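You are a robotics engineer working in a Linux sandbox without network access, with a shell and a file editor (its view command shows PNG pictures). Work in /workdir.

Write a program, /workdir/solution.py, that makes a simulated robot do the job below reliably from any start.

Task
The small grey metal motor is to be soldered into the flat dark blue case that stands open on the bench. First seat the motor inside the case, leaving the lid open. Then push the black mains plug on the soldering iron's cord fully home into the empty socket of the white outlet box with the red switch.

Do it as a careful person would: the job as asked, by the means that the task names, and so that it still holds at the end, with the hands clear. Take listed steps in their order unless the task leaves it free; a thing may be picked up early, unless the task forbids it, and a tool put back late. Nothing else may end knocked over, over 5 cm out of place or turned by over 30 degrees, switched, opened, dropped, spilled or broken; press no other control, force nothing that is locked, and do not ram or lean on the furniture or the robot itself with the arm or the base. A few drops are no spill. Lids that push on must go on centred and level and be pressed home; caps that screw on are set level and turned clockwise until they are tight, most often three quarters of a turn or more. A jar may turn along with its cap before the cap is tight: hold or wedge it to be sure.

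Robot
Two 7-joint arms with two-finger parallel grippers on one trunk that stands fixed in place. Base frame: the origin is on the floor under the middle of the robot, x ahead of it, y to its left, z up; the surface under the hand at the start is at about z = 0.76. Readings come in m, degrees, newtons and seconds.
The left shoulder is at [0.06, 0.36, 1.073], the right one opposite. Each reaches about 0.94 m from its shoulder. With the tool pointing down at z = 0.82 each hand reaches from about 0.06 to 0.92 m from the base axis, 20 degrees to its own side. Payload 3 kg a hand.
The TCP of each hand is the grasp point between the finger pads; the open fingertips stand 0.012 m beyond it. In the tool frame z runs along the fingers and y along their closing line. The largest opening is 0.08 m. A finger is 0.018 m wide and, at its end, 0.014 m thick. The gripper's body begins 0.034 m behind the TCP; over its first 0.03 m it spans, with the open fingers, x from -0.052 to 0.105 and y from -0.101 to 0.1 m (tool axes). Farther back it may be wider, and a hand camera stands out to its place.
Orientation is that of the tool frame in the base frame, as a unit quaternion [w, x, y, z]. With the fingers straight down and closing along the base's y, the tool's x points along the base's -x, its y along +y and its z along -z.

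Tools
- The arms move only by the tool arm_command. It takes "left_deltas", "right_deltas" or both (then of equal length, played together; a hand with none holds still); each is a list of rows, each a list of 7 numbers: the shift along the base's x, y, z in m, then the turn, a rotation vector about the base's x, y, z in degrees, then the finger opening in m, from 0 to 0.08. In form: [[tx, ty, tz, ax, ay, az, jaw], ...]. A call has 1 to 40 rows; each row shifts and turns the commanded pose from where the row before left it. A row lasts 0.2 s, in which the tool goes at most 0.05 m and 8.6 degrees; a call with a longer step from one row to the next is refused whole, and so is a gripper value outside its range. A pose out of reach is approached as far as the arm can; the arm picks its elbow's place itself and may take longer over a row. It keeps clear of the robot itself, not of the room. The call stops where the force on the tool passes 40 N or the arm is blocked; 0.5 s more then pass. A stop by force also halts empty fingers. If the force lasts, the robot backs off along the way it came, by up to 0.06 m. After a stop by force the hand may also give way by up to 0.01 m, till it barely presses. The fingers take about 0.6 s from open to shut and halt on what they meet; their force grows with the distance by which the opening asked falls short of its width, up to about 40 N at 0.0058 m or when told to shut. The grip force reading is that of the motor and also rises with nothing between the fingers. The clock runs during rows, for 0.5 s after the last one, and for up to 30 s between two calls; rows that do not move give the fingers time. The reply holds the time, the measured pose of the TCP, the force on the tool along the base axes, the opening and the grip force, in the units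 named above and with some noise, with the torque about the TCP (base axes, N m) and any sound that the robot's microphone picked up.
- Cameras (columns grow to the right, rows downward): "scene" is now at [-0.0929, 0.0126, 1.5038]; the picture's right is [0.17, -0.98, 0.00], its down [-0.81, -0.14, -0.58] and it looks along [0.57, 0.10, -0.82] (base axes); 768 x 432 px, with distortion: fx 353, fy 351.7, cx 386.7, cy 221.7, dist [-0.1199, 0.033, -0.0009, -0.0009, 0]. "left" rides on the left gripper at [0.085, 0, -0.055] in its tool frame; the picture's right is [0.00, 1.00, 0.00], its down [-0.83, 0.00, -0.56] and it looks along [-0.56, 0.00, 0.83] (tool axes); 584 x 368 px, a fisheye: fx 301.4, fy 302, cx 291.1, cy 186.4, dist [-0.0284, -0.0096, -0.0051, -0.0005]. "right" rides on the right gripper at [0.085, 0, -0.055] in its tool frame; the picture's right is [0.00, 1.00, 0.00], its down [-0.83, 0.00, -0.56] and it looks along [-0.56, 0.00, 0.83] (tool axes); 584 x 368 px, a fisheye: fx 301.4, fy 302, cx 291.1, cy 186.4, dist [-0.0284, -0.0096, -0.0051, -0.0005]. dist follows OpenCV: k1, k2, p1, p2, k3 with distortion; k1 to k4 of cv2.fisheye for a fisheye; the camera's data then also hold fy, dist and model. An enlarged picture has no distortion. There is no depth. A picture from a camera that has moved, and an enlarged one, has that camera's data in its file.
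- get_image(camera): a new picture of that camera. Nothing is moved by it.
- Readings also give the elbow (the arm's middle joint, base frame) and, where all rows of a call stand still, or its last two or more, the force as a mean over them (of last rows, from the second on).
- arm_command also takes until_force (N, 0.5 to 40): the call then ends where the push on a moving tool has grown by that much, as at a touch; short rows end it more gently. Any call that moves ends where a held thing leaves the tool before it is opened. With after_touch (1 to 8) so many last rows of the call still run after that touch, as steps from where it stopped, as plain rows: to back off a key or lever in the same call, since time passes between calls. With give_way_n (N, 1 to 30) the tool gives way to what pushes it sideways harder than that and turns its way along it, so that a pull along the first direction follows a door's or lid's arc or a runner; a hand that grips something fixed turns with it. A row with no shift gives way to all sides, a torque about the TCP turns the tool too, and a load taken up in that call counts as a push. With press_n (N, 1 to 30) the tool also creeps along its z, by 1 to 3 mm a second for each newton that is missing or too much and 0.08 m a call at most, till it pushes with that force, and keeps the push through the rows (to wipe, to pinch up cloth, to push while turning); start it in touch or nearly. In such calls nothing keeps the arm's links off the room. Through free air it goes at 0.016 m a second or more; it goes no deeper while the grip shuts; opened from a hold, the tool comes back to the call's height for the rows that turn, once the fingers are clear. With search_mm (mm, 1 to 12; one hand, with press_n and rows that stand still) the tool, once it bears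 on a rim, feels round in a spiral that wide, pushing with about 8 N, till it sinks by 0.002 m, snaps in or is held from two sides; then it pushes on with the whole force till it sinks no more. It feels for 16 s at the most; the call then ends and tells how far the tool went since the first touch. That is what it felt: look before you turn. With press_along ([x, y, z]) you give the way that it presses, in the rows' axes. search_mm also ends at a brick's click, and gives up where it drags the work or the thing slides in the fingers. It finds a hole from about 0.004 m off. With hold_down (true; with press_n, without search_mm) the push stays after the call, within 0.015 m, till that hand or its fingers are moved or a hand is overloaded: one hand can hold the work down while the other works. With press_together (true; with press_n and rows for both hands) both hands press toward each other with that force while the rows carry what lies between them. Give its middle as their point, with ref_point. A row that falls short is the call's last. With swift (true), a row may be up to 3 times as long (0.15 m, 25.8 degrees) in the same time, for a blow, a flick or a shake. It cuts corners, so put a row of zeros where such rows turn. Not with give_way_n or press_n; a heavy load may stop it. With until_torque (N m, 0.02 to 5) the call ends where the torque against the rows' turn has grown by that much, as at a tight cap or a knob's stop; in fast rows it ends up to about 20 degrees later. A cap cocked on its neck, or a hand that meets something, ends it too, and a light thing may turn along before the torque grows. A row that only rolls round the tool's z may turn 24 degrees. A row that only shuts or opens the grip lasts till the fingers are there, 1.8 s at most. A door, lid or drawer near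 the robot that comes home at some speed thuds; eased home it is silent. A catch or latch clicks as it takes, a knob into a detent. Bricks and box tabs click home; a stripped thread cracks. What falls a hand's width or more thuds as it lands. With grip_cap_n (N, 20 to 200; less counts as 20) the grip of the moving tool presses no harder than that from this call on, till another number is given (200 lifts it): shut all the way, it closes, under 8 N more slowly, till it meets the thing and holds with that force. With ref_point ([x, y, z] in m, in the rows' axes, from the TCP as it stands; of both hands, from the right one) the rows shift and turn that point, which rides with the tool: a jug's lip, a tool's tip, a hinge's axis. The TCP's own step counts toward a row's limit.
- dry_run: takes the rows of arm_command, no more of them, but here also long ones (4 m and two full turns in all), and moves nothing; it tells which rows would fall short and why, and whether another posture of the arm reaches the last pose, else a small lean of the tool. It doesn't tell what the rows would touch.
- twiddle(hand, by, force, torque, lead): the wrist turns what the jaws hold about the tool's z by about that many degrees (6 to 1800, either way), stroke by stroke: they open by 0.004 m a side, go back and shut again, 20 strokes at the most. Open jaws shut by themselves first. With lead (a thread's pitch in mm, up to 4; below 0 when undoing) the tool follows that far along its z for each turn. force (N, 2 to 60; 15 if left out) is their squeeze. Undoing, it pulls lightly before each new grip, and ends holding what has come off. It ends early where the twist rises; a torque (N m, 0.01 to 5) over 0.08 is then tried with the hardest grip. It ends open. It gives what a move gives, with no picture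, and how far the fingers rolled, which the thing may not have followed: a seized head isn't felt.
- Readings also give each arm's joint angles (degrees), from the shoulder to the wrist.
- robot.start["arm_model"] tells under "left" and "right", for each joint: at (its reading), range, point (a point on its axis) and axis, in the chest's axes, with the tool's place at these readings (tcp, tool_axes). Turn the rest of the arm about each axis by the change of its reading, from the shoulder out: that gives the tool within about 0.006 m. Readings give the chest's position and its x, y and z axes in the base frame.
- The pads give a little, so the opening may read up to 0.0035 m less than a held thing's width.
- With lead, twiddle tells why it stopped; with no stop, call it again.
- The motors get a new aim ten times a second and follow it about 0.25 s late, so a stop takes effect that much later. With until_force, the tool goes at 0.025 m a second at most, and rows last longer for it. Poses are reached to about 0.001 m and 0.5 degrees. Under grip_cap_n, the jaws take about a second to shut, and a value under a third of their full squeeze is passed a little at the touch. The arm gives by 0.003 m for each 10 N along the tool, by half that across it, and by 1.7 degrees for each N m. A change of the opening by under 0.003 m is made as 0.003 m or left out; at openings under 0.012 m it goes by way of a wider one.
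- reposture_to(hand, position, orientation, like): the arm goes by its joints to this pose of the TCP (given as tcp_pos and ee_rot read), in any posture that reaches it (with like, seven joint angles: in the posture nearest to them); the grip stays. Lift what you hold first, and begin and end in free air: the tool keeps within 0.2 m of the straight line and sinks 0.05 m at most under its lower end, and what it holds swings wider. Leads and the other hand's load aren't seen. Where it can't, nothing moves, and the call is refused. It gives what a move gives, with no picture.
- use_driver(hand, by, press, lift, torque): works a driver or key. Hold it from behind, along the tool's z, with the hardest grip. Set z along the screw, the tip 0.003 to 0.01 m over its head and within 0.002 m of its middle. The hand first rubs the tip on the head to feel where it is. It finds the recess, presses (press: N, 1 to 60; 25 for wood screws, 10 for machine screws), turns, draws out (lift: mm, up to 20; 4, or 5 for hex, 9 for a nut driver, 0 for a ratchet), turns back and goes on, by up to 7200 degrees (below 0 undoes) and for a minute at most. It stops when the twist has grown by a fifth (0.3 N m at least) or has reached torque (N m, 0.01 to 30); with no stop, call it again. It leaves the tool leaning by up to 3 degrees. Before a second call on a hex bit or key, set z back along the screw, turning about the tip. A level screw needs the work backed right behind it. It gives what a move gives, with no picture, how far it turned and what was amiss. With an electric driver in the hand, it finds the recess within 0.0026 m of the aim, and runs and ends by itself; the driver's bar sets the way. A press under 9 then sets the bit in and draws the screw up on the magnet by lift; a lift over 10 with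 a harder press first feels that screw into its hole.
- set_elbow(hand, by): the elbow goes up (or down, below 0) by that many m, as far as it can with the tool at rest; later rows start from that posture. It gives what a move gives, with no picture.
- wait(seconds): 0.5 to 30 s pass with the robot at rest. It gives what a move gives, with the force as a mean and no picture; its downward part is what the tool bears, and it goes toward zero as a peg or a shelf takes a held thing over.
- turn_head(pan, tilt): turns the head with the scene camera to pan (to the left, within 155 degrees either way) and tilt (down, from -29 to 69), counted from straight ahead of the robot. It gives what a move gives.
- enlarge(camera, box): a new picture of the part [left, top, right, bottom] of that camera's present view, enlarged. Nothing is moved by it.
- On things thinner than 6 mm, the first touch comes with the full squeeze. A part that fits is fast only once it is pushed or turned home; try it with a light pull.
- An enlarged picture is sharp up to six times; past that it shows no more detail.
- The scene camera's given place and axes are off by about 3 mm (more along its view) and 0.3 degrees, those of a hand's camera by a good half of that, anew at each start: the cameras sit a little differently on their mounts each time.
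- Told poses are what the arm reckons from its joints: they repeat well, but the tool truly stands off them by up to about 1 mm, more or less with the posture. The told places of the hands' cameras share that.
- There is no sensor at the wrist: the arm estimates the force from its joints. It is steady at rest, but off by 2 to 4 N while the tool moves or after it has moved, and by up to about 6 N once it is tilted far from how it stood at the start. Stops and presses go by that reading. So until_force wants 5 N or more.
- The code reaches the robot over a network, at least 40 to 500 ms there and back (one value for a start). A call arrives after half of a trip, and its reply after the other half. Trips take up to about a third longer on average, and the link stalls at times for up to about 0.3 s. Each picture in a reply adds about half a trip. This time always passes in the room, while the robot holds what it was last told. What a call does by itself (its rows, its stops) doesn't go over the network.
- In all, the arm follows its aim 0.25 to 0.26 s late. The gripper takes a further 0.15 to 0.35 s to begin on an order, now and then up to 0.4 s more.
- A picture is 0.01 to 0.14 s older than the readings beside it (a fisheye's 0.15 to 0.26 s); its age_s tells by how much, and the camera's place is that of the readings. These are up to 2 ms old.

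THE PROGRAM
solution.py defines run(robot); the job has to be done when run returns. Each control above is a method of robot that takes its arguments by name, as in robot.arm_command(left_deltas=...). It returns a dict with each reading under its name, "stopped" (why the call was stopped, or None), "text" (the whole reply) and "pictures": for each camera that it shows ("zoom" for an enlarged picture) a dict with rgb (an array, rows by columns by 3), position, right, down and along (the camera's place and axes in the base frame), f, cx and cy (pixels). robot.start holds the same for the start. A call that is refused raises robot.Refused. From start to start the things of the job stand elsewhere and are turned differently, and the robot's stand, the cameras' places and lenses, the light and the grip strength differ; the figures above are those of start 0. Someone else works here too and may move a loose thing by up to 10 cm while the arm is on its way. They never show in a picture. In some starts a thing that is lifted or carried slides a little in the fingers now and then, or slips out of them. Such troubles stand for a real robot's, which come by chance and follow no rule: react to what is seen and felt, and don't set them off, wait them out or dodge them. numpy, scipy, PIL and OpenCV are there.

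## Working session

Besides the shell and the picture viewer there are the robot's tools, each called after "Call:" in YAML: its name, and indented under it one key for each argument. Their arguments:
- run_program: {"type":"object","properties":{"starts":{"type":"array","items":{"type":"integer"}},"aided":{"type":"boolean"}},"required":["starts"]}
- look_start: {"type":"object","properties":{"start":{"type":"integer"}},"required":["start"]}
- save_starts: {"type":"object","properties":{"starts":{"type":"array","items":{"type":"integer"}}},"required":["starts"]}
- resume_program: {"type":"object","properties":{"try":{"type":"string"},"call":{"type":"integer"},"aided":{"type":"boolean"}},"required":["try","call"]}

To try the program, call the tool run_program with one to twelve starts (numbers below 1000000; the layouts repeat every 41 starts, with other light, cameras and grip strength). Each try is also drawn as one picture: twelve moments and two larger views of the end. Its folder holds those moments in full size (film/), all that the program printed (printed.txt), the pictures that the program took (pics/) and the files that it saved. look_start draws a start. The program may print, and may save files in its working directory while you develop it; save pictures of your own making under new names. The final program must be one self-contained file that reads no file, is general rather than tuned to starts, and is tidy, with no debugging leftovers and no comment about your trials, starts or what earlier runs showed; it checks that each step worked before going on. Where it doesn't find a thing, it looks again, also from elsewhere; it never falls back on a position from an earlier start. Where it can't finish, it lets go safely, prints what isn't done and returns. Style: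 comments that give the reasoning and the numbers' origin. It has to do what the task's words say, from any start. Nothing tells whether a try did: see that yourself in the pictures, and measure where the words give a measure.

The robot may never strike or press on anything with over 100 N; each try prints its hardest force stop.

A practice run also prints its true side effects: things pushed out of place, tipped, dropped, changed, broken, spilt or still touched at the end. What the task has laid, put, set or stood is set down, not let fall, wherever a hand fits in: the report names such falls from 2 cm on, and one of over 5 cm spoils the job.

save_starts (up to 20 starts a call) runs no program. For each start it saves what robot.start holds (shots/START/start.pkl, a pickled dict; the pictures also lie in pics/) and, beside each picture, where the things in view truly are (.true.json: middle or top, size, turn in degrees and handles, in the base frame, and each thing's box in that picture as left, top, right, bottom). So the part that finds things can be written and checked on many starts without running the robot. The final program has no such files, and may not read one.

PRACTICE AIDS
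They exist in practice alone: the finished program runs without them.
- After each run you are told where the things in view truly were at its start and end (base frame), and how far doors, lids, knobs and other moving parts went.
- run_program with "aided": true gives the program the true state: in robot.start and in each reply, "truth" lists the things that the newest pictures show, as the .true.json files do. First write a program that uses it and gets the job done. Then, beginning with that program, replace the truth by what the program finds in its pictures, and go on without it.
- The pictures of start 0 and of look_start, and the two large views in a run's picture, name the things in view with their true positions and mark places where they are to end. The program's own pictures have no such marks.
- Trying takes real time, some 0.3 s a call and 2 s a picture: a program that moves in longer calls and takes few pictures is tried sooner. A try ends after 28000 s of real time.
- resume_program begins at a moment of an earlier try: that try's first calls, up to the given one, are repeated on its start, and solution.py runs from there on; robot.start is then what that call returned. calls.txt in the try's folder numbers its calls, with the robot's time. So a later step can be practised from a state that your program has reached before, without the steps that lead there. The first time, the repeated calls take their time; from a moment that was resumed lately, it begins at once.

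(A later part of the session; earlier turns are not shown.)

Call:
run_program:
  starts: [112,113,114,115,280,117,118,119,120,121]

```text
start 112: the program ran to its end; ended at 254 s after 206 calls; force stops 0; side effects: none; picture: runs/045_start112/film.png
truly, at the start (base frame, m): small motor middle [0.423, 0.192, 0.77], turned 17.0 degrees; flat bit case middle [0.559, -0.09, 0.768], turned 149.0 degrees; soldering iron plug middle [0.721, -0.034, 0.781], turned -137.0 degrees; socket middle [0.885, -0.06, 0.79], turned -90.0 degrees; large screwdriver middle [0.71, 0.235, 0.771], turned -15.0 degrees; soldering iron cord middle [0.605, 0.189, 0.764]; bit case lid middle [0.597, -0.112, 0.816], turned to 95.0 degrees (shut 0.0, open 95.0); nipper handle middle [0.715, 0.24, 0.778], turned to 29.8 degrees (shut 0.0, open 30.0); wire nippers middle [0.708, 0.287, 0.767], turned 5.0 degrees; blue bottle cap middle [0.75, -0.395, 0.871], turned -90.0 degrees; steel parts dish middle [0.67, -0.28, 0.77], turned -90.0 degrees; white solvent dish middle [0.59, -0.39, 0.777], turned -90.0 degrees; small screwdriver middle [0.733, 0.192, 0.767], turned -18.0 degrees; red test probe middle [0.77, 0.268, 0.77], turned -137.0 degrees; alcohol bottle middle [0.75, -0.395, 0.818], turned -90.0 degrees; black test probe middle [0.759, 0.339, 0.766], turned 10.0 degrees
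truly, at the end (base frame, m): small motor middle [0.554, -0.093, 0.774], turned -35.0 degrees; flat bit case middle [0.559, -0.09, 0.768], turned 149.0 degrees; soldering iron plug middle [0.885, -0.06, 0.804], turned -90.0 degrees; socket middle [0.885, -0.06, 0.79], turned -90.0 degrees; blue bottle cap middle [0.75, -0.395, 0.871], turned -90.0 degrees; bit case lid middle [0.597, -0.112, 0.816], turned to 95.0 degrees (shut 0.0, open 95.0); soldering iron cord middle [0.646, 0.18, 0.766]; steel parts dish middle [0.67, -0.28, 0.77], turned -90.0 degrees; large screwdriver middle [0.71, 0.235, 0.771], turned -15.0 degrees; white solvent dish middle [0.59, -0.39, 0.777], turned -90.0 degrees; nipper handle middle [0.715, 0.24, 0.778], turned to 29.8 degrees (shut 0.0, open 30.0); alcohol bottle middle [0.75, -0.395, 0.818], turned -90.0 degrees; small screwdriver middle [0.733, 0.192, 0.767], turned -18.0 degrees; spliced stiff wire middle [0.772, -0.294, 0.763], turned -82.0 degrees; wire nippers middle [0.708, 0.287, 0.767], turned 5.0 degrees; red test probe middle [0.77, 0.268, 0.77], turned -137.0 degrees
truly, parts that move: bit case lid turns from 0 (shut) to 95 (open) degrees: 95 at the start, 95 to 95 on the way, 95 at the end; nipper handle turns from 0 (shut) to 30 (open) degrees: 29.8 at the start, 29.8 to 29.8 on the way, 29.8 at the end; iron temperature wheel turns from -125 (shut) to 125 (open) degrees: 25 at the start, 25 to 25 on the way, 25 at the end; bench outlet switch turns from -12 (shut) to 12 (open) degrees: -12 at the start, -12 to -12 on the way, -12 at the end; tweezer leaf turns from 0 (shut) to 3 (open) degrees: 3.2 at the start, 3.2 to 3.2 on the way, 3.2 at the end; stand solder reel turns from -720 (shut) to 720 (open) degrees: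 0 at the start, 0 to 0 on the way, 0 at the end; parts box lid turns from 0 (shut) to 110 (open) degrees: 91 at the start, 91 to 91 on the way, 91 at the end
Done.

start 113: the program ran to its end; ended at 239 s after 160 calls; force stops 0; side effects: none; picture: runs/045_start113/film.png
truly, at the start (base frame, m): small motor middle [0.465, 0.068, 0.77], turned 57.0 degrees; flat bit case middle [0.611, 0.143, 0.768], turned -142.0 degrees; soldering iron plug middle [0.755, 0.159, 0.781], turned 81.0 degrees; socket middle [0.885, 0.09, 0.79], turned -90.0 degrees; blue bottle cap middle [0.75, -0.245, 0.871], turned -90.0 degrees; alcohol bottle middle [0.75, -0.245, 0.818], turned -90.0 degrees; steel parts dish middle [0.67, -0.13, 0.77], turned -90.0 degrees; spliced stiff wire middle [0.772, -0.144, 0.763], turned -82.0 degrees; white solvent dish middle [0.59, -0.24, 0.777], turned -90.0 degrees; large screwdriver middle [0.71, 0.385, 0.771], turned -15.0 degrees; test lamp middle [0.84, -0.095, 0.784], turned -85.0 degrees; soldering iron cord middle [0.618, 0.34, 0.764]; bit case lid middle [0.645, 0.17, 0.816], turned to 95.0 degrees (shut 0.0, open 95.0); nipper handle middle [0.716, 0.39, 0.778], turned to 29.8 degrees (shut 0.0, open 30.0); wire nippers middle [0.708, 0.437, 0.767], turned 5.0 degrees; small screwdriver middle [0.733, 0.342, 0.767], turned -18.0 degrees
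truly, at the end (base frame, m): small motor middle [0.616, 0.141, 0.775], turned 37.0 degrees; flat bit case middle [0.611, 0.143, 0.768], turned -142.0 degrees; soldering iron plug middle [0.885, 0.09, 0.804], turned -90.0 degrees; socket middle [0.885, 0.09, 0.79], turned -90.0 degrees; blue bottle cap middle [0.75, -0.245, 0.871], turned -90.0 degrees; bit case lid middle [0.645, 0.17, 0.816], turned to 95.0 degrees (shut 0.0, open 95.0); soldering iron cord middle [0.622, 0.331, 0.769]; steel parts dish middle [0.67, -0.13, 0.77], turned -90.0 degrees; large screwdriver middle [0.71, 0.385, 0.771], turned -15.0 degrees; white solvent dish middle [0.59, -0.24, 0.777], turned -90.0 degrees; nipper handle middle [0.716, 0.39, 0.778], turned to 29.8 degrees (shut 0.0, open 30.0); alcohol bottle middle [0.75, -0.245, 0.818], turned -90.0 degrees; small screwdriver middle [0.733, 0.342, 0.767], turned -18.0 degrees; wire nippers middle [0.708, 0.437, 0.767], turned 5.0 degrees; spliced stiff wire middle [0.772, -0.144, 0.763], turned -82.0 degrees; red test probe middle [0.77, 0.418, 0.77], turned -137.0 degrees
truly, parts that move: bit case lid turns from 0 (shut) to 95 (open) degrees: 95 at the start, 95 to 95 on the way, 95 at the end; nipper handle turns from 0 (shut) to 30 (open) degrees: 29.8 at the start, 29.8 to 29.8 on the way, 29.8 at the end; tweezer leaf turns from 0 (shut) to 3 (open) degrees: 3.2 at the start, 3.2 to 3.2 on the way, 3.2 at the end; bench outlet switch turns from -12 (shut) to 12 (open) degrees: -12 at the start, -12 to -12 on the way, -12 at the end; stand solder reel turns from -720 (shut) to 720 (open) degrees: 0 at the start, 0 to 0 on the way, 0 at the end; salvage drawer slides from 0 (shut) to 105 (open) mm: 0 at the start, 0 to 0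 on the way, 0 at the end; sleeves drawer slides from 0 (shut) to 105 (open) mm: 0 at the start, 0 to 0 on the way, 0 at the end; cells drawer slides from 0 (shut) to 105 (open) mm: 0 at the start, 0 to 0 on the way, 0 at the end
Setback: stopped in row 3 (left hand): the held thing left the tool; the commanded pose is now the measured one
Done.

start 114: the program ran to its end; ended at 185 s after 112 calls; force stops 0; side effects: none; picture: runs/045_start114/film.png
truly, at the start (base frame, m): small motor middle [0.698, -0.016, 0.77], turned 9.0 degrees; flat bit case middle [0.572, -0.096, 0.768], turned -41.0 degrees; soldering iron plug middle [0.629, 0.111, 0.781], turned 86.0 degrees; socket middle [0.885, -0.01, 0.79], turned -90.0 degrees; blue bottle cap middle [0.75, -0.345, 0.871], turned -90.0 degrees; soldering iron cord middle [0.608, 0.261, 0.765]; large screwdriver middle [0.71, 0.285, 0.771], turned -15.0 degrees; bit case lid middle [0.539, -0.067, 0.816], turned to 95.0 degrees (shut 0.0, open 95.0); alcohol bottle middle [0.75, -0.345, 0.818], turned -90.0 degrees; nipper handle middle [0.715, 0.29, 0.778], turned to 29.8 degrees (shut 0.0, open 30.0); small screwdriver middle [0.733, 0.242, 0.767], turned -18.0 degrees; white solvent dish middle [0.59, -0.34, 0.777], turned -90.0 degrees; steel parts dish middle [0.67, -0.23, 0.77], turned -90.0 degrees; wire nippers middle [0.708, 0.337, 0.767], turned 5.0 degrees; spliced stiff wire middle [0.772, -0.244, 0.763], turned -82.0 degrees; red test probe middle [0.77, 0.318, 0.77], turned -137.0 degrees
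truly, at the end (base frame, m): small motor middle [0.575, -0.095, 0.775], turned -42.0 degrees; flat bit case middle [0.572, -0.096, 0.768], turned -41.0 degrees; soldering iron plug middle [0.885, -0.01, 0.804], turned -90.0 degrees; socket middle [0.885, -0.01, 0.79], turned -90.0 degrees; blue bottle cap middle [0.75, -0.345, 0.871], turned -90.0 degrees; soldering iron cord middle [0.619, 0.215, 0.773]; bit case lid middle [0.539, -0.067, 0.816], turned to 95.0 degrees (shut 0.0, open 95.0); steel parts dish middle [0.67, -0.23, 0.77], turned -90.0 degrees; large screwdriver middle [0.71, 0.285, 0.771], turned -15.0 degrees; white solvent dish middle [0.59, -0.34, 0.777], turned -90.0 degrees; nipper handle middle [0.715, 0.29, 0.778], turned to 29.8 degrees (shut 0.0, open 30.0); alcohol bottle middle [0.75, -0.345, 0.818], turned -90.0 degrees; small screwdriver middle [0.733, 0.242, 0.767], turned -18.0 degrees; spliced stiff wire middle [0.772, -0.244, 0.763], turned -82.0 degrees; wire nippers middle [0.708, 0.337, 0.767], turned 5.0 degrees; red test probe middle [0.77, 0.318, 0.77], turned -138.0 degrees
truly, parts that move: bit case lid turns from 0 (shut) to 95 (open) degrees: 95 at the start, 95 to 95 on the way, 95 at the end; nipper handle turns from 0 (shut) to 30 (open) degrees: 29.8 at the start, 29.8 to 29.8 on the way, 29.8 at the end; iron temperature wheel turns from -125 (shut) to 125 (open) degrees: 25 at the start, 25 to 25 on the way, 25 at the end; bench outlet switch turns from -12 (shut) to 12 (open) degrees: -12 at the start, -12 to -12 on the way, -12 at the end; stand solder reel turns from -720 (shut) to 720 (open) degrees: 0 at the start, 0 to 0 on the way, 0 at the end; cells drawer slides from 0 (shut) to 105 (open) mm: 0 at the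 start, 0 to 0 on the way, 0 at the end; salvage drawer slides from 0 (shut) to 105 (open) mm: 0 at the start, 0 to 0 on the way, 0 at the end; resistors drawer slides from 0 (shut) to 105 (open) mm: 0 at the start, 0 to 0 on the way, 0 at the end
Done.

start 115: the program ran to its end; ended at 417 s after 219 calls; force stops 0; side effects: none; picture: runs/045_start115/film.png
truly, at the start (base frame, m): small motor middle [0.469, 0.28, 0.77], turned 29.0 degrees; flat bit case middle [0.56, -0.038, 0.768], turned -169.0 degrees; soldering iron plug middle [0.595, 0.181, 0.781], turned 105.0 degrees; socket middle [0.885, 0.04, 0.79], turned -90.0 degrees; bit case lid middle [0.603, -0.03, 0.816], turned to 95.0 degrees (shut 0.0, open 95.0); steel parts dish middle [0.67, -0.18, 0.77], turned -90.0 degrees; white solvent dish middle [0.59, -0.29, 0.777], turned -90.0 degrees; blue bottle cap middle [0.75, -0.295, 0.871], turned -90.0 degrees; alcohol bottle middle [0.75, -0.295, 0.818], turned -90.0 degrees; soldering iron cord middle [0.596, 0.306, 0.765]; spliced stiff wire middle [0.772, -0.194, 0.763], turned -82.0 degrees; large screwdriver middle [0.71, 0.335, 0.771], turned -15.0 degrees; test lamp middle [0.84, -0.145, 0.784], turned -85.0 degrees; nipper handle middle [0.715, 0.34, 0.778], turned to 29.8 degrees (shut 0.0, open 30.0); small screwdriver middle [0.733, 0.292, 0.767], turned -18.0 degrees; wire nippers middle [0.708, 0.387, 0.767], turned 5.0 degrees
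truly, at the end (base frame, m): small motor middle [0.561, -0.039, 0.775], turned 12.0 degrees; flat bit case middle [0.56, -0.038, 0.768], turned -169.0 degrees; soldering iron plug middle [0.885, 0.04, 0.804], turned -90.0 degrees; socket middle [0.885, 0.04, 0.79], turned -90.0 degrees; blue bottle cap middle [0.75, -0.295, 0.871], turned -90.0 degrees; bit case lid middle [0.603, -0.03, 0.816], turned to 95.0 degrees (shut 0.0, open 95.0); soldering iron cord middle [0.634, 0.269, 0.773]; steel parts dish middle [0.67, -0.18, 0.77], turned -90.0 degrees; large screwdriver middle [0.71, 0.335, 0.771], turned -15.0 degrees; white solvent dish middle [0.59, -0.29, 0.777], turned -90.0 degrees; nipper handle middle [0.716, 0.34, 0.778], turned to 29.8 degrees (shut 0.0, open 30.0); alcohol bottle middle [0.75, -0.295, 0.818], turned -90.0 degrees; small screwdriver middle [0.733, 0.292, 0.767], turned -18.0 degrees; wire nippers middle [0.708, 0.387, 0.767], turned 5.0 degrees; spliced stiff wire middle [0.772, -0.194, 0.763], turned -82.0 degrees; red test probe middle [0.77, 0.368, 0.77], turned -138.0 degrees
truly, parts that move: bit case lid turns from 0 (shut) to 95 (open) degrees: 95 at the start, 95 to 95 on the way, 95 at the end; nipper handle turns from 0 (shut) to 30 (open) degrees: 29.8 at the start, 29.8 to 29.8 on the way, 29.8 at the end; iron temperature wheel turns from -125 (shut) to 125 (open) degrees: 25 at the start, 25 to 25 on the way, 25 at the end; bench outlet switch turns from -12 (shut) to 12 (open) degrees: -12 at the start, -12 to -12 on the way, -12 at the end; tweezer leaf turns from 0 (shut) to 3 (open) degrees: 3.2 at the start, 3.2 to 3.2 on the way, 3.2 at the end; stand solder reel turns from -720 (shut) to 720 (open) degrees: 0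 at the start, 0 to 0 on the way, 0 at the end; cells drawer slides from 0 (shut) to 105 (open) mm: 0 at the start, 0 to 0 on the way, 0 at the end; salvage drawer slides from 0 (shut) to 105 (open) mm: 0 at the start, 0 to 0 on the way, 0 at the end
Setback: stopped in row 5 (left hand): the held thing left the tool; the commanded pose is now the measured one
Setback: stopped in row 5 (left hand): the held thing left the tool; the commanded pose is now the measured one
Setback: stopped in row 6 (left hand): the held thing left the tool; the commanded pose is now the measured one
Done.

start 280: the program ran to its end; ended at 413 s after 245 calls; force stops 1, the hardest at 51 N; side effects: none; picture: runs/045_start280/film.png
truly, at the start (base frame, m): small motor middle [0.475, 0.347, 0.77], turned -59.0 degrees; flat bit case middle [0.751, 0.132, 0.768], turned -64.0 degrees; soldering iron plug middle [0.644, 0.173, 0.781], turned 26.0 degrees; socket middle [0.935, 0.09, 0.79], turned -90.0 degrees; blue bottle cap middle [0.8, -0.245, 0.871], turned -90.0 degrees; white solvent dish middle [0.64, -0.24, 0.777], turned -90.0 degrees; steel parts dish middle [0.72, -0.13, 0.77], turned -90.0 degrees; alcohol bottle middle [0.8, -0.245, 0.818], turned -90.0 degrees; large screwdriver middle [0.76, 0.385, 0.771], turned -15.0 degrees; soldering iron cord middle [0.677, 0.321, 0.767]; spliced stiff wire middle [0.822, -0.144, 0.763], turned -82.0 degrees; bit case lid middle [0.732, 0.171, 0.816], turned to 95.0 degrees (shut 0.0, open 95.0); test lamp middle [0.89, -0.095, 0.784], turned -85.0 degrees; nipper handle middle [0.766, 0.39, 0.778], turned to 29.8 degrees (shut 0.0, open 30.0); wire nippers middle [0.758, 0.437, 0.767], turned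 5.0 degrees; small screwdriver middle [0.783, 0.342, 0.767], turned -18.0 degrees
truly, at the end (base frame, m): small motor middle [0.779, 0.141, 0.775], turned -56.0 degrees; flat bit case middle [0.748, 0.131, 0.768], turned -64.0 degrees; soldering iron plug middle [0.935, 0.09, 0.804], turned -90.0 degrees; socket middle [0.935, 0.09, 0.79], turned -90.0 degrees; blue bottle cap middle [0.8, -0.245, 0.871], turned -90.0 degrees; bit case lid middle [0.728, 0.171, 0.816], turned to 95.0 degrees (shut 0.0, open 95.0); soldering iron cord middle [0.714, 0.318, 0.771]; steel parts dish middle [0.72, -0.13, 0.77], turned -90.0 degrees; large screwdriver middle [0.76, 0.385, 0.771], turned -15.0 degrees; white solvent dish middle [0.64, -0.24, 0.777], turned -90.0 degrees; nipper handle middle [0.766, 0.39, 0.778], turned to 29.8 degrees (shut 0.0, open 30.0); alcohol bottle middle [0.8, -0.245, 0.818], turned -90.0 degrees; small screwdriver middle [0.783, 0.342, 0.767], turned -18.0 degrees; wire nippers middle [0.758, 0.437, 0.767], turned 5.0 degrees; spliced stiff wire middle [0.822, -0.144, 0.763], turned -82.0 degrees; red test probe middle [0.82, 0.419, 0.77], turned -138.0 degrees
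truly, parts that move: bit case lid turns from 0 (shut) to 95 (open) degrees: 95 at the start, 94.5 to 95 on the way, 95 at the end; nipper handle turns from 0 (shut) to 30 (open) degrees: 29.8 at the start, 29.8 to 29.8 on the way, 29.8 at the end; bench outlet switch turns from -12 (shut) to 12 (open) degrees: -12 at the start, -12 to -12 on the way, -12 at the end; tweezer leaf turns from 0 (shut) to 3 (open) degrees: 3.2 at the start, 3.2 to 3.2 on the way, 3.2 at the end; iron temperature wheel turns from -125 (shut) to 125 (open) degrees: 25 at the start, 25 to 25 on the way, 25 at the end; cells drawer slides from 0 (shut) to 105 (open) mm: 0 at the start, 0 to 0 on the way, 0 at the end; capacitors drawer slides from 0 (shut) to 105 (open) mm: 0 at the start, 0 to 0 on the way, 0 at the end; sleeves drawer slides from 0 (shut) to 105 (open) mm: 0 at the start, 0 to 0 on the way, 0 at the end
Setback: the motor isn't where it was
Done.

start 117: the program ran to its end; ended at 246 s after 191 calls; force stops 0; side effects: none; picture: runs/045_start117/film.png
truly, at the start (base frame, m): small motor middle [0.359, -0.09, 0.77], turned -82.0 degrees; flat bit case middle [0.726, -0.086, 0.768], turned 19.0 degrees; soldering iron plug middle [0.758, 0.048, 0.781], turned -90.0 degrees; socket middle [0.885, -0.01, 0.79], turned -90.0 degrees; blue bottle cap middle [0.75, -0.345, 0.871], turned -90.0 degrees; white solvent dish middle [0.59, -0.34, 0.777], turned -90.0 degrees; alcohol bottle middle [0.75, -0.345, 0.818], turned -90.0 degrees; steel parts dish middle [0.67, -0.23, 0.77], turned -90.0 degrees; spliced stiff wire middle [0.772, -0.244, 0.763], turned -82.0 degrees; bit case lid middle [0.684, -0.1, 0.816], turned to 95.0 degrees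 (shut 0.0, open 95.0); soldering iron cord middle [0.607, 0.239, 0.764]; large screwdriver middle [0.71, 0.285, 0.771], turned -15.0 degrees; nipper handle middle [0.715, 0.29, 0.778], turned to 29.8 degrees (shut 0.0, open 30.0); small screwdriver middle [0.733, 0.242, 0.767], turned -18.0 degrees; wire nippers middle [0.708, 0.337, 0.767], turned 5.0 degrees; test lamp middle [0.84, -0.195, 0.784], turned -85.0 degrees
truly, at the end (base frame, m): small motor middle [0.742, -0.079, 0.775], turned 19.0 degrees; flat bit case middle [0.726, -0.086, 0.768], turned 19.0 degrees; soldering iron plug middle [0.885, -0.01, 0.804], turned -90.0 degrees; socket middle [0.885, -0.01, 0.79], turned -90.0 degrees; blue bottle cap middle [0.75, -0.345, 0.871], turned -90.0 degrees; bit case lid middle [0.684, -0.1, 0.816], turned to 95.0 degrees (shut 0.0, open 95.0); soldering iron cord middle [0.648, 0.219, 0.767]; steel parts dish middle [0.67, -0.23, 0.77], turned -90.0 degrees; large screwdriver middle [0.71, 0.285, 0.771], turned -15.0 degrees; white solvent dish middle [0.59, -0.34, 0.777], turned -90.0 degrees; nipper handle middle [0.715, 0.29, 0.778], turned to 29.8 degrees (shut 0.0, open 30.0); alcohol bottle middle [0.75, -0.345, 0.818], turned -90.0 degrees; small screwdriver middle [0.733, 0.242, 0.767], turned -18.0 degrees; wire nippers middle [0.708, 0.337, 0.767], turned 5.0 degrees; spliced stiff wire middle [0.772, -0.244, 0.763], turned -82.0 degrees; red test probe middle [0.77, 0.318, 0.77], turned -137.0 degrees
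truly, parts that move: bit case lid turns from 0 (shut) to 95 (open) degrees: 95 at the start, 95 to 95 on the way, 95 at the end; nipper handle turns from 0 (shut) to 30 (open) degrees: 29.8 at the start, 29.8 to 29.8 on the way, 29.8 at the end; bench outlet switch turns from -12 (shut) to 12 (open) degrees: -12 at the start, -12 to -12 on the way, -12 at the end; cells drawer slides from 0 (shut) to 105 (open) mm: 0 at the start, 0 to 0 on the way, 0 at the end; stand solder reel turns from -720 (shut) to 720 (open) degrees: 0 at the start, 0 to 0 on the way, 0 at the end; parts box lid turns from 0 (shut) to 110 (open) degrees: 91 at the start, 91 to 91 on the way, 91 at the end
Setback: the motor isn't where it was
Done.

start 118: the program ran to its end; ended at 402 s after 250 calls; force stops 0; side effects: none; picture: runs/045_start118/film.png
truly, at the start (base frame, m): small motor middle [0.702, 0.054, 0.77], turned 128.0 degrees; flat bit case middle [0.618, 0.149, 0.768], turned -166.0 degrees; soldering iron plug middle [0.733, -0.091, 0.781], turned 103.0 degrees; socket middle [0.885, 0.04, 0.79], turned -90.0 degrees; bit case lid middle [0.661, 0.16, 0.816], turned to 95.0 degrees (shut 0.0, open 95.0); large screwdriver middle [0.71, 0.335, 0.771], turned -15.0 degrees; blue bottle cap middle [0.75, -0.295, 0.871], turned -90.0 degrees; soldering iron cord middle [0.642, 0.255, 0.764]; nipper handle middle [0.715, 0.34, 0.778], turned to 29.8 degrees (shut 0.0, open 30.0); white solvent dish middle [0.59, -0.29, 0.777], turned -90.0 degrees; small screwdriver middle [0.733, 0.292, 0.767], turned -18.0 degrees; wire nippers middle [0.708, 0.387, 0.767], turned 5.0 degrees; steel parts dish middle [0.67, -0.18, 0.77], turned -90.0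 degrees; red test probe middle [0.77, 0.369, 0.77], turned -137.0 degrees; alcohol bottle middle [0.75, -0.295, 0.818], turned -90.0 degrees; old toothbrush middle [0.793, 0.354, 0.767], turned -37.0 degrees
truly, at the end (base frame, m): small motor middle [0.615, 0.148, 0.781], turned 14.0 degrees; flat bit case middle [0.618, 0.149, 0.768], turned -166.0 degrees; soldering iron plug middle [0.885, 0.04, 0.804], turned -90.0 degrees; socket middle [0.885, 0.04, 0.79], turned -90.0 degrees; bit case lid middle [0.661, 0.16, 0.816], turned to 95.0 degrees (shut 0.0, open 95.0); blue bottle cap middle [0.75, -0.295, 0.871], turned -90.0 degrees; soldering iron cord middle [0.652, 0.251, 0.769]; steel parts dish middle [0.67, -0.18, 0.77], turned -90.0 degrees; large screwdriver middle [0.71, 0.335, 0.771], turned -15.0 degrees; white solvent dish middle [0.59, -0.29, 0.777], turned -90.0 degrees; nipper handle middle [0.715, 0.34, 0.778], turned to 29.8 degrees (shut 0.0, open 30.0); alcohol bottle middle [0.75, -0.295, 0.818], turned -90.0 degrees; small screwdriver middle [0.733, 0.292, 0.767], turned -18.0 degrees; wire nippers middle [0.708, 0.387, 0.767], turned 5.0 degrees; spliced stiff wire middle [0.772, -0.194, 0.763], turned -82.0 degrees; red test probe middle [0.77, 0.369, 0.77], turned -137.0 degrees
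truly, parts that move: bit case lid turns from 0 (shut) to 95 (open) degrees: 95 at the start, 95 to 95 on the way, 95 at the end; nipper handle turns from 0 (shut) to 30 (open) degrees: 29.8 at the start, 29.8 to 29.8 on the way, 29.8 at the end; tweezer leaf turns from 0 (shut) to 3 (open) degrees: 3.2 at the start, 3.2 to 3.2 on the way, 3.2 at the end; iron temperature wheel turns from -125 (shut) to 125 (open) degrees: 25 at the start, 25 to 25 on the way, 25 at the end; bench outlet switch turns from -12 (shut) to 12 (open) degrees: -12 at the start, -12 to -12 on the way, -12 at the end; cells drawer slides from 0 (shut) to 105 (open) mm: 0 at the start, 0 to 0 on the way, 0 at the end; capacitors drawer slides from 0 (shut) to 105 (open) mm: 0 at the start, 0 to 0 on the way, 0 at the end; relays drawer slides from 0 (shut) to 105 (open) mm: 0 at the start, 0 to 0 on the way, 0 at the end
Setback: stopped in row 6 (right hand): the held thing left the tool; the commanded pose is now the measured one
Setback: stopped in row 6 (left hand): the held thing left the tool; the commanded pose is now the measured one
Done.

start 119: the program ran to its end; ended at 170 s after 123 calls; force stops 0; side effects: none; picture: runs/045_start119/film.png
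truly, at the start (base frame, m): small motor middle [0.451, -0.091, 0.77], turned -55.0 degrees; flat bit case middle [0.547, 0.013, 0.768], turned -161.0 degrees; soldering iron plug middle [0.755, 0.15, 0.781], turned 26.0 degrees; socket middle [0.885, 0.04, 0.79], turned -90.0 degrees; blue bottle cap middle [0.75, -0.295, 0.871], turned -90.0 degrees; soldering iron cord middle [0.613, 0.29, 0.765]; large screwdriver middle [0.71, 0.335, 0.771], turned -15.0 degrees; nipper handle middle [0.715, 0.34, 0.778], turned to 29.8 degrees (shut 0.0, open 30.0); small screwdriver middle [0.733, 0.292, 0.767], turned -18.0 degrees; alcohol bottle middle [0.75, -0.295, 0.818], turned -90.0 degrees; white solvent dish middle [0.59, -0.29, 0.777], turned -90.0 degrees; wire nippers middle [0.708, 0.387, 0.767], turned 5.0 degrees; red test probe middle [0.77, 0.369, 0.77], turned -137.0 degrees; bit case lid middle [0.589, 0.027, 0.816], turned to 95.0 degrees (shut 0.0, open 95.0); old toothbrush middle [0.793, 0.354, 0.767], turned -37.0 degrees; steel parts dish middle [0.67, -0.18, 0.77], turned -90.0 degrees
truly, at the end (base frame, m): small motor middle [0.539, 0.012, 0.775], turned -70.0 degrees; flat bit case middle [0.547, 0.013, 0.768], turned -161.0 degrees; soldering iron plug middle [0.885, 0.04, 0.804], turned -90.0 degrees; socket middle [0.885, 0.04, 0.79], turned -90.0 degrees; blue bottle cap middle [0.75, -0.295, 0.871], turned -90.0 degrees; soldering iron cord middle [0.618, 0.276, 0.769]; steel parts dish middle [0.67, -0.18, 0.77], turned -90.0 degrees; large screwdriver middle [0.71, 0.335, 0.771], turned -15.0 degrees; white solvent dish middle [0.59, -0.29, 0.777], turned -90.0 degrees; bit case lid middle [0.589, 0.027, 0.816], turned to 95.0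 degrees (shut 0.0, open 95.0); nipper handle middle [0.715, 0.34, 0.778], turned to 29.8 degrees (shut 0.0, open 30.0); alcohol bottle middle [0.75, -0.295, 0.818], turned -90.0 degrees; small screwdriver middle [0.733, 0.292, 0.767], turned -18.0 degrees; spliced stiff wire middle [0.772, -0.194, 0.763], turned -82.0 degrees; wire nippers middle [0.708, 0.387, 0.767], turned 5.0 degrees; red test probe middle [0.77, 0.369, 0.77], turned -137.0 degrees
truly, parts that move: nipper handle turns from 0 (shut) to 30 (open) degrees: 29.8 at the start, 29.8 to 29.8 on the way, 29.8 at the end; bit case lid turns from 0 (shut) to 95 (open) degrees: 95 at the start, 95 to 95 on the way, 95 at the end; iron temperature wheel turns from -125 (shut) to 125 (open) degrees: 25 at the start, 25 to 25 on the way, 25 at the end; bench outlet switch turns from -12 (shut) to 12 (open) degrees: -12 at the start, -12 to -12 on the way, -12 at the end; stand solder reel turns from -720 (shut) to 720 (open) degrees: 0 at the start, 0 to 0 on the way, 0 at the end; salvage drawer slides from 0 (shut) to 105 (open) mm: 0 at the start, 0 to 0 on the way, 0 at the end; cells drawer slides from 0 (shut) to 105 (open) mm: 0 at the start, 0 to 0 on the way, 0 at the end; resistors drawer slides from 0 (shut) to 105 (open) mm: 0 at the start, 0 to 0 on the way, 0 at the end
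Done.

start 120: the program ran to its end; ended at 273 s after 181 calls; force stops 0; side effects: none; picture: runs/045_start120/film.png
truly, at the start (base frame, m): small motor middle [0.289, 0.108, 0.77], turned -179.0 degrees; flat bit case middle [0.698, 0.028, 0.768], turned -41.0 degrees; soldering iron plug middle [0.644, 0.136, 0.781], turned 136.0 degrees; socket middle [0.885, 0.09, 0.79], turned -90.0 degrees; blue bottle cap middle [0.75, -0.245, 0.871], turned -90.0 degrees; white solvent dish middle [0.59, -0.24, 0.777], turned -90.0 degrees; large screwdriver middle [0.71, 0.385, 0.771], turned -15.0 degrees; steel parts dish middle [0.67, -0.13, 0.77], turned -90.0 degrees; soldering iron cord middle [0.606, 0.355, 0.765]; bit case lid middle [0.665, 0.057, 0.816], turned to 95.0 degrees (shut 0.0, open 95.0); nipper handle middle [0.716, 0.39, 0.778], turned to 29.8 degrees (shut 0.0, open 30.0); alcohol bottle middle [0.75, -0.245, 0.818], turned -90.0 degrees; small screwdriver middle [0.733, 0.342, 0.767], turned -18.0 degrees; wire nippers middle [0.708, 0.437, 0.767], turned 5.0 degrees; spliced stiff wire middle [0.772, -0.144, 0.763], turned -82.0 degrees; red test probe middle [0.77, 0.418, 0.77], turned -137.0 degrees
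truly, at the end (base frame, m): small motor middle [0.701, 0.024, 0.774], turned 139.0 degrees; flat bit case middle [0.698, 0.028, 0.768], turned -41.0 degrees; soldering iron plug middle [0.885, 0.09, 0.804], turned -90.0 degrees; socket middle [0.885, 0.09, 0.79], turned -90.0 degrees; blue bottle cap middle [0.75, -0.245, 0.871], turned -90.0 degrees; soldering iron cord middle [0.626, 0.309, 0.772]; steel parts dish middle [0.67, -0.13, 0.77], turned -90.0 degrees; large screwdriver middle [0.71, 0.385, 0.771], turned -15.0 degrees; bit case lid middle [0.665, 0.057, 0.816], turned to 95.0 degrees (shut 0.0, open 95.0); white solvent dish middle [0.59, -0.24, 0.777], turned -90.0 degrees; nipper handle middle [0.716, 0.39, 0.778], turned to 29.8 degrees (shut 0.0, open 30.0); alcohol bottle middle [0.75, -0.245, 0.818], turned -90.0 degrees; small screwdriver middle [0.733, 0.342, 0.767], turned -18.0 degrees; wire nippers middle [0.708, 0.437, 0.767], turned 5.0 degrees; spliced stiff wire middle [0.772, -0.144, 0.763], turned -82.0 degrees; red test probe middle [0.77, 0.418, 0.77], turned -137.0 degrees
truly, parts that move: bit case lid turns from 0 (shut) to 95 (open) degrees: 95 at the start, 95 to 95 on the way, 95 at the end; nipper handle turns from 0 (shut) to 30 (open) degrees: 29.8 at the start, 29.8 to 29.8 on the way, 29.8 at the end; tweezer leaf turns from 0 (shut) to 3 (open) degrees: 3.2 at the start, 3.2 to 3.2 on the way, 3.2 at the end; iron temperature wheel turns from -125 (shut) to 125 (open) degrees: 25 at the start, 25 to 25 on the way, 25 at the end; bench outlet switch turns from -12 (shut) to 12 (open) degrees: -12 at the start, -12 to -12 on the way, -12 at the end; cells drawer slides from 0 (shut) to 105 (open) mm: 0 at the start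, 0 to 0 on the way, 0 at the end; capacitors drawer slides from 0 (shut) to 105 (open) mm: 0 at the start, 0 to 0 on the way, 0 at the end; stand solder reel turns from -720 (shut) to 720 (open) degrees: 0 at the start, 0 to 0 on the way, 0 at the end
Setback: stopped in row 4 (left hand): the held thing left the tool; the commanded pose is now the measured one
Setback: stopped in row 6 (right hand): the held thing left the tool; the commanded pose is now the measured one
Done.

start 121: the program ran to its end; ended at 181 s after 143 calls; force stops 0; side effects: none; picture: runs/045_start121/film.png
truly, at the start (base frame, m): small motor middle [0.335, 0.128, 0.77], turned -130.0 degrees; flat bit case middle [0.742, -0.064, 0.768], turned 95.0 degrees; soldering iron plug middle [0.662, 0.072, 0.781], turned -122.0 degrees; socket middle [0.885, -0.01, 0.79], turned -90.0 degrees; blue bottle cap middle [0.75, -0.345, 0.871], turned -90.0 degrees; white solvent dish middle [0.59, -0.34, 0.777], turned -90.0 degrees; alcohol bottle middle [0.75, -0.345, 0.818], turned -90.0 degrees; steel parts dish middle [0.67, -0.23, 0.77], turned -90.0 degrees; soldering iron cord middle [0.587, 0.246, 0.764]; large screwdriver middle [0.71, 0.285, 0.771], turned -15.0 degrees; spliced stiff wire middle [0.772, -0.244, 0.763], turned -82.0 degrees; bit case lid middle [0.746, -0.108, 0.816], turned to 95.0 degrees (shut 0.0, open 95.0); nipper handle middle [0.715, 0.29, 0.778], turned to 29.8 degrees (shut 0.0, open 30.0); test lamp middle [0.84, -0.195, 0.784], turned -85.0 degrees; wire nippers middle [0.708, 0.337, 0.767], turned 5.0 degrees; small screwdriver middle [0.733, 0.242, 0.767], turned -18.0 degrees
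truly, at the end (base frame, m): small motor middle [0.743, -0.066, 0.775], turned -85.0 degrees; flat bit case middle [0.742, -0.064, 0.768], turned 95.0 degrees; soldering iron plug middle [0.885, -0.01, 0.804], turned -90.0 degrees; socket middle [0.885, -0.01, 0.79], turned -90.0 degrees; blue bottle cap middle [0.75, -0.345, 0.871], turned -90.0 degrees; soldering iron cord middle [0.648, 0.227, 0.771]; steel parts dish middle [0.67, -0.23, 0.77], turned -90.0 degrees; large screwdriver middle [0.71, 0.285, 0.771], turned -15.0 degrees; bit case lid middle [0.746, -0.108, 0.816], turned to 95.0 degrees (shut 0.0, open 95.0); white solvent dish middle [0.59, -0.34, 0.777], turned -90.0 degrees; nipper handle middle [0.715, 0.29, 0.778], turned to 29.8 degrees (shut 0.0, open 30.0); alcohol bottle middle [0.75, -0.345, 0.818], turned -90.0 degrees; small screwdriver middle [0.733, 0.242, 0.767], turned -18.0 degrees; wire nippers middle [0.708, 0.337, 0.767], turned 5.0 degrees; spliced stiff wire middle [0.772, -0.244, 0.763], turned -82.0 degrees; red test probe middle [0.77, 0.318, 0.77], turned -137.0 degrees
truly, parts that move: bit case lid turns from 0 (shut) to 95 (open) degrees: 95 at the start, 95 to 95 on the way, 95 at the end; nipper handle turns from 0 (shut) to 30 (open) degrees: 29.8 at the start, 29.8 to 29.8 on the way, 29.8 at the end; bench outlet switch turns from -12 (shut) to 12 (open) degrees: -12 at the start, -12 to -12 on the way, -12 at the end; tweezer leaf turns from 0 (shut) to 3 (open) degrees: 3.2 at the start, 3.2 to 3.2 on the way, 3.2 at the end; stand solder reel turns from -720 (shut) to 720 (open) degrees: 0 at the start, 0 to 0 on the way, 0 at the end; parts box lid turns from 0 (shut) to 110 (open) degrees: 91 at the start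, 91 to 91 on the way, 91 at the end
Done.
```

View /workdir/runs/045_start118/film.png

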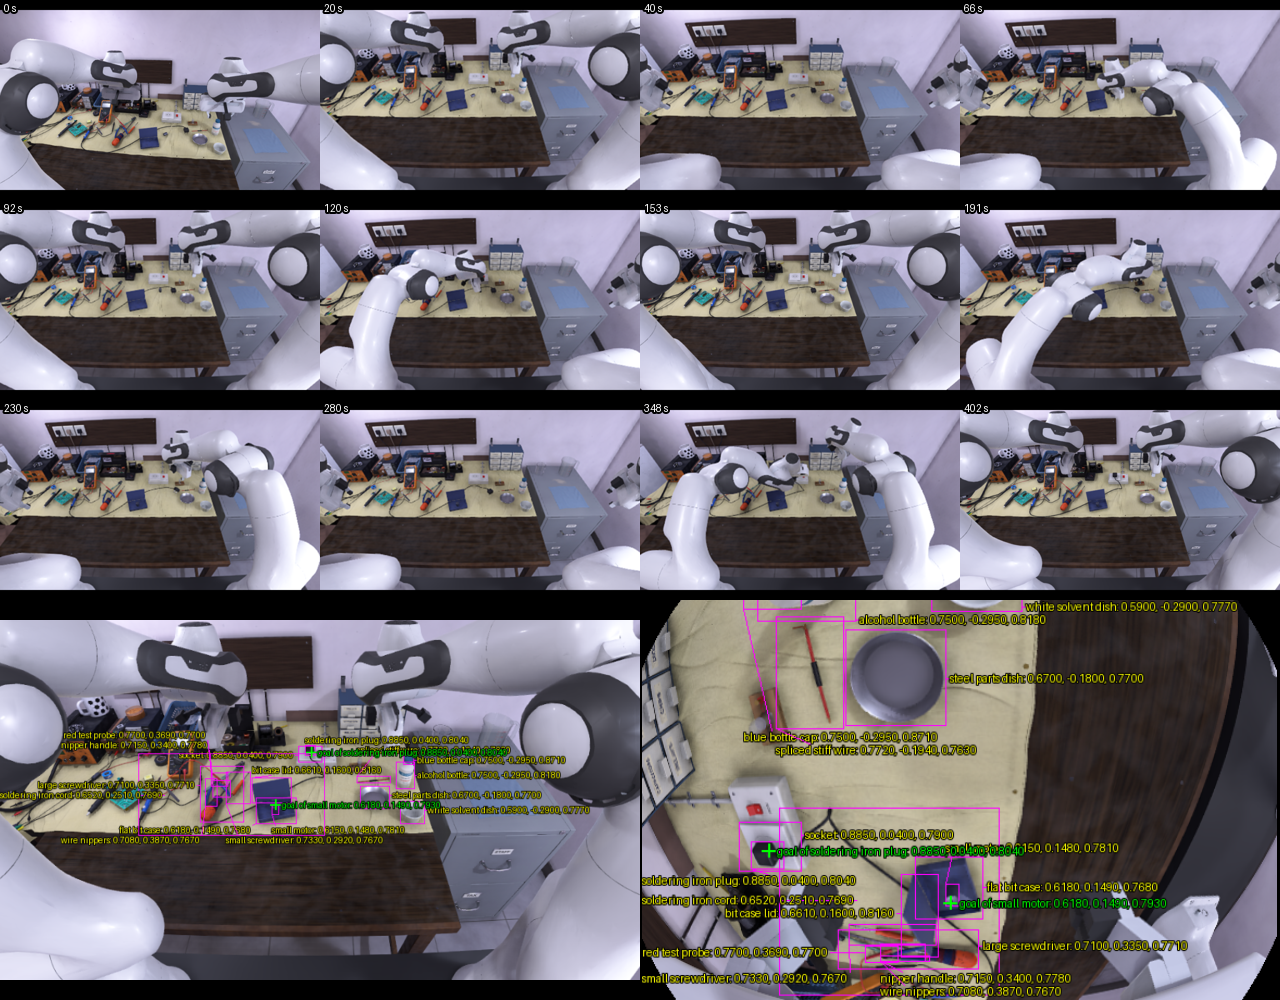

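View /workdir/runs/045_start280/film.png

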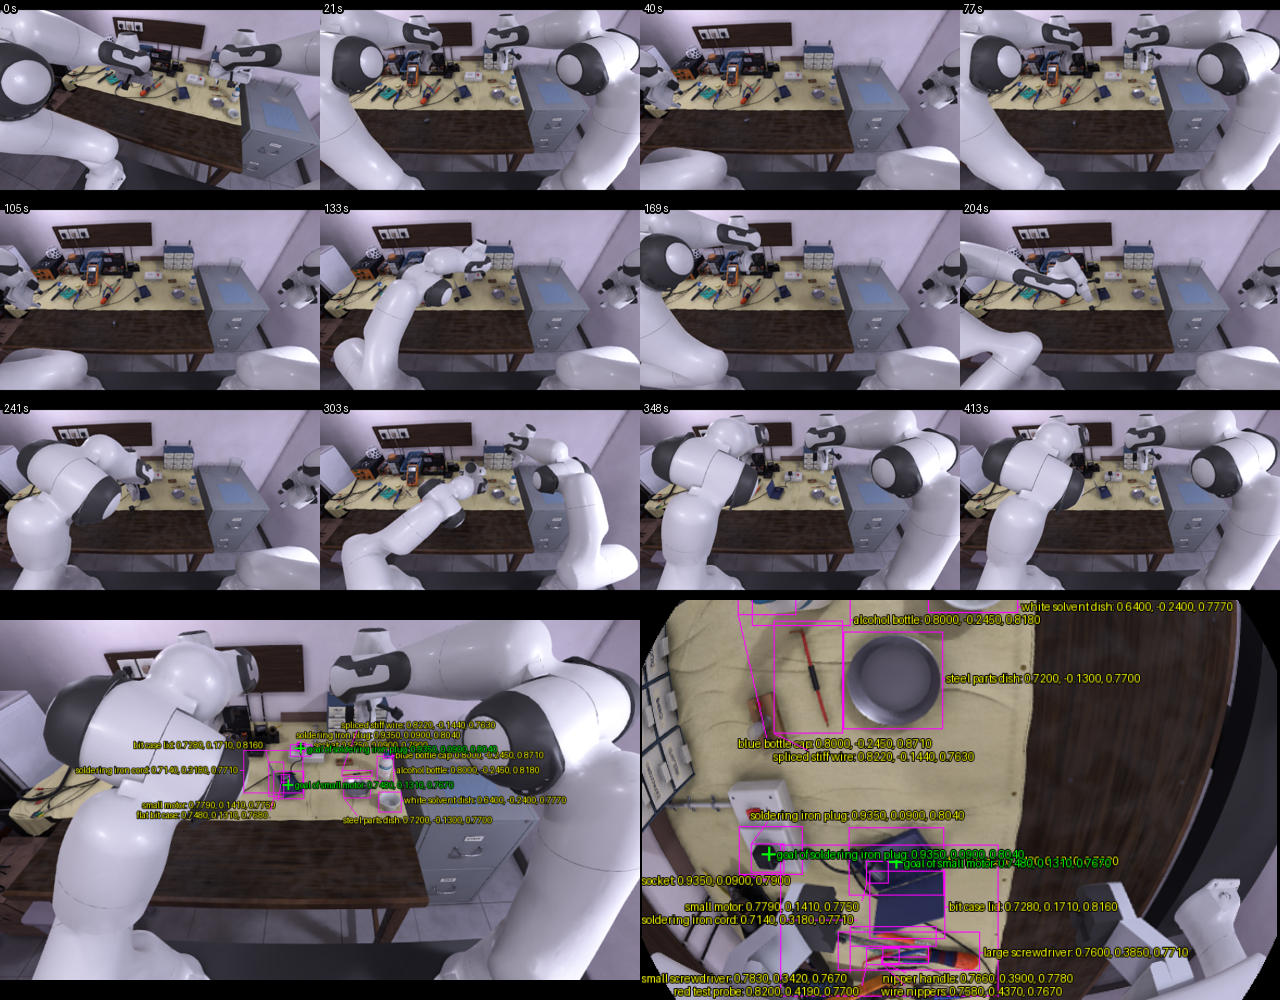

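```bash
cd /workdir && cat runs/045_start118/printed.txt; ls runs/045_start118 runs/045_start118/film; echo; cat runs/045_start280/printed.txt; head -5 runs/045_start280/calls.txt | cut -c1-300; grep -n -i -E "stop|force" runs/045_start280/calls.txt | cut -c1-250 | head -30
```

```text
Setback: stopped in row 6 (right hand): the held thing left the tool; the commanded pose is now the measured one
Setback: stopped in row 6 (left hand): the held thing left the tool; the commanded pose is now the measured one
Done.
runs/045_start118:
calls.txt
film
film.png
pics
printed.txt
solution.py

runs/045_start118/film:
00_0s.png
01_20s.png
02_40s.png
03_66s.png
04_92s.png
05_120s.png
06_153s.png
07_191s.png
08_230s.png
09_280s.png
10_348s.png
11_402s.png

Setback: the motor isn't where it was
Done.
1 0.1 s dry_run
2 4.3 s arm_command
3 4.5 s dry_run
4 8.4 s arm_command
5 9.9 s turn_head
```

```bash
cd /workdir && ls runs/045_start118/pics | grep png | tr '\n' ' '; echo; cat /tmp/v.py; echo; awk '{printf "%s:%s:%s  ", $1,$2,$4}' runs/045_start118/calls.txt | cut -c1-6000
```

```text
000_left.png 000_right.png 000_scene.png 007_scene.png 008_zoom.png 014_left.png 015_right.png 016_zoom.png 018_zoom.png 019_scene.png 020_zoom.png 021_zoom.png 022_zoom.png 024_zoom.png 025_zoom.png 026_zoom.png 027_zoom.png 038_right.png 039_zoom.png 044_right.png 058_left.png 059_right.png 060_scene.png 061_zoom.png 062_zoom.png 063_zoom.png 064_zoom.png 065_zoom.png 067_zoom.png 068_zoom.png 069_zoom.png 070_zoom.png 071_zoom.png 080_left.png 082_zoom.png 087_left.png 093_left.png 096_left.png 106_left.png 107_right.png 108_scene.png 109_zoom.png 110_zoom.png 111_zoom.png 112_zoom.png 113_zoom.png 114_zoom.png 115_zoom.png 124_left.png 125_zoom.png 130_left.png 143_left.png 144_right.png 145_scene.png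 146_zoom.png 147_zoom.png 148_zoom.png 149_zoom.png 150_zoom.png 151_zoom.png 152_zoom.png 153_zoom.png 154_zoom.png 155_zoom.png 164_right.png 165_zoom.png 169_right.png 184_left.png 185_right.png 186_scene.png 187_zoom.png 188_zoom.png 189_zoom.png 190_zoom.png 191_zoom.png 192_zoom.png 193_zoom.png 201_left.png 202_zoom.png 206_left.png 212_left.png 217_left.png 218_zoom.png 219_left.png 220_zoom.png 221_right.png 222_zoom.png 233_left.png 234_zoom.png 235_right.png 236_zoom.png 246_left.png 247_zoom.png 248_right.png 249_zoom.png 278_left.png 279_right.png 280_scene.png 281_zoom.png 282_zoom.png 283_zoom.png 284_zoom.png 285_zoom.png 286_zoom.png 287_zoom.png 
import sys; sys.path.insert(0,'/workdir/dev')
from replay import *
R=records(sys.argv[1]); ims=[]
for n in map(int,sys.argv[2:]):
    p=list(unpack(R[n][2])['pictures'].values())[0]
    ims.append(cv2.resize(p['rgb'][...,::-1],(440,330)))
while len(ims)%3: ims.append(ims[0]*0)
cv2.imwrite('/tmp/a.png',np.vstack([np.hstack(ims[i:i+3]) for i in range(0,len(ims),3)]))

1:0.2:dry_run  2:4.1:arm_command  3:4.4:dry_run  4:8.4:arm_command  5:9.8:turn_head  6:10.1:get_image  7:10.6:enlarge  8:11.0:dry_run  9:14.8:arm_command  10:15.1:dry_run  11:19.1:arm_command  12:19.3:get_image  13:19.7:get_image  14:20.1:enlarge  15:20.6:enlarge  16:21.0:get_image  17:21.4:enlarge  18:25.7:enlarge  19:26.1:enlarge  20:26.5:enlarge  21:30.0:enlarge  22:30.4:enlarge  23:30.8:enlarge  24:32.3:dry_run  25:36.0:arm_command  26:36.4:dry_run  27:40.4:arm_command  28:48.3:dry_run  29:53.4:arm_command  30:53.7:get_image  31:54.0:enlarge  32:60.0:dry_run  33:62.0:arm_command  34:63.8:arm_command  35:64.1:get_image  36:66.2:arm_command  37:68.6:arm_command  38:70.5:arm_command  39:71.9:arm_command  40:73.4:arm_command  41:75.7:arm_command  42:76.0:dry_run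  43:79.4:arm_command  44:79.7:dry_run  45:83.5:arm_command  46:83.7:get_image  47:84.2:get_image  48:84.5:get_image  49:84.9:enlarge  50:88.4:enlarge  51:88.8:enlarge  52:89.2:enlarge  53:91.9:enlarge  54:92.4:enlarge  55:92.8:enlarge  56:94.7:enlarge  57:95.1:enlarge  58:95.5:enlarge  59:96.9:dry_run  60:100.6:arm_command  61:100.9:dry_run  62:104.9:arm_command  63:107.4:dry_run  64:112.8:arm_command  65:113.1:get_image  66:113.5:enlarge  67:116.0:dry_run  68:118.2:arm_command  69:120.0:arm_command  70:120.2:get_image  71:122.3:arm_command  72:124.6:arm_command  73:126.5:arm_command  74:132.1:arm_command  75:132.4:get_image  76:134.7:arm_command  77:134.9:get_image  78:137.6:arm_command  79:138.9:arm_command  80:141.8:arm_command  81:142.0:dry_run  82:147.8:arm_command  83:148.1:dry_run  84:152.0:arm_command  85:152.3:get_image  86:152.8:get_image  87:153.3:get_image  88:153.7:enlarge  89:156.4:enlarge  90:156.8:enlarge  91:157.3:enlarge  92:159.4:enlarge  93:159.8:enlarge  94:160.2:enlarge  95:161.7:dry_run  96:165.5:arm_command  97:165.8:dry_run  98:169.8:arm_command  99:170.8:dry_run  100:176.3:arm_command  101:176.6:get_image  102:177.0:enlarge  103:178.2:dry_run  104:180.0:arm_command  105:181.7:arm_command  106:182.0:get_image  107:184.3:arm_command  108:186.2:arm_command  109:187.9:arm_command  110:189.3:arm_command  111:190.7:arm_command  112:193.1:arm_command  113:193.4:dry_run  114:198.8:arm_command  115:199.1:dry_run  116:203.0:arm_command  117:203.3:get_image  118:203.7:get_image  119:204.1:get_image  120:204.5:enlarge  121:207.3:enlarge  122:207.7:enlarge  123:208.1:enlarge  124:211.0:enlarge  125:211.4:enlarge  126:211.8:enlarge  127:213.9:enlarge  128:214.3:enlarge  129:214.8:enlarge  130:216.2:dry_run  131:220.1:arm_command  132:220.4:dry_run  133:224.2:arm_command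  134:225.1:dry_run  135:229.7:arm_command  136:229.9:get_image  137:230.4:enlarge  138:231.4:dry_run  139:233.0:arm_command  140:234.9:arm_command  141:235.1:get_image  142:237.2:arm_command  143:238.9:arm_command  144:240.9:arm_command  145:242.7:dry_run  146:247.3:arm_command  147:249.3:arm_command  148:250.5:arm_command  149:252.9:arm_command  150:253.2:dry_run  151:258.3:arm_command  152:258.6:dry_run  153:262.4:arm_command  154:262.7:get_image  155:263.1:get_image  156:263.5:get_image  157:263.9:enlarge  158:266.5:enlarge  159:267.0:enlarge  160:267.4:enlarge  161:269.6:enlarge  162:270.0:enlarge  163:270.5:enlarge  164:271.9:dry_run  165:275.9:arm_command  166:276.2:dry_run  167:280.0:arm_command  168:281.8:dry_run  169:287.1:arm_command  170:287.4:get_image  171:287.8:enlarge  172:289.6:dry_run  173:291.4:arm_command  174:293.1:arm_command  175:293.4:get_image  176:295.5:arm_command  177:297.4:arm_command  178:299.4:arm_command  179:308.1:arm_command  180:308.4:get_image  181:308.8:dry_run  182:314.0:arm_command  183:315.9:arm_command  184:316.2:get_image  185:316.6:enlarge  186:317.0:get_image  187:317.4:enlarge  188:317.8:get_image  189:318.2:enlarge  190:320.3:arm_command  191:321.3:arm_command  192:323.0:arm_command  193:324.2:arm_command  194:325.5:arm_command  195:329.4:arm_command  196:330.6:arm_command  197:332.1:arm_command  198:333.6:arm_command  199:333.9:get_image  200:334.3:enlarge  201:334.7:get_image  202:335.1:enlarge  203:337.3:arm_command  204:338.5:arm_command  205:340.1:arm_command  206:341.2:arm_command  207:344.0:arm_command  208:345.2:arm_command  209:346.6:arm_command  210:348.2:arm_command  211:348.4:get_image  212:348.9:enlarge  213:349.2:get_image  214:349.7:enlarge  215:353.0:arm_command  216:354.2:arm_command  217:355.4:arm_command  218:356.6:arm_command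  219:359.2:arm_command  220:360.2:arm_command  221:361.4:arm_command  222:362.5:arm_command  223:364.9:arm_command  224:365.9:arm_command  225:367.1:arm_command  226:368.3:arm_command  227:369.4:arm_command  228:371.6:arm_command  229:373.2:arm_command  230:374.8:arm_command  231:376.3:arm_command  232:377.9:arm_command  233:379.3:arm_command  234:381.2:arm_command  235:382.8:arm_command  236:385.0:arm_command  237:385.2:dry_run  238:390.2:arm_command  239:390.5:dry_run  240:393.9:arm_command  241:394.1:get_image  242:394.6:get_image  243:395.1:get_image  244:395.6:enlarge  245:398.2:enlarge  246:398.7:enlarge  247:399.1:enlarge  248:401.3:enlarge  249:401.7:enlarge  250:402.1:enlarge  
```

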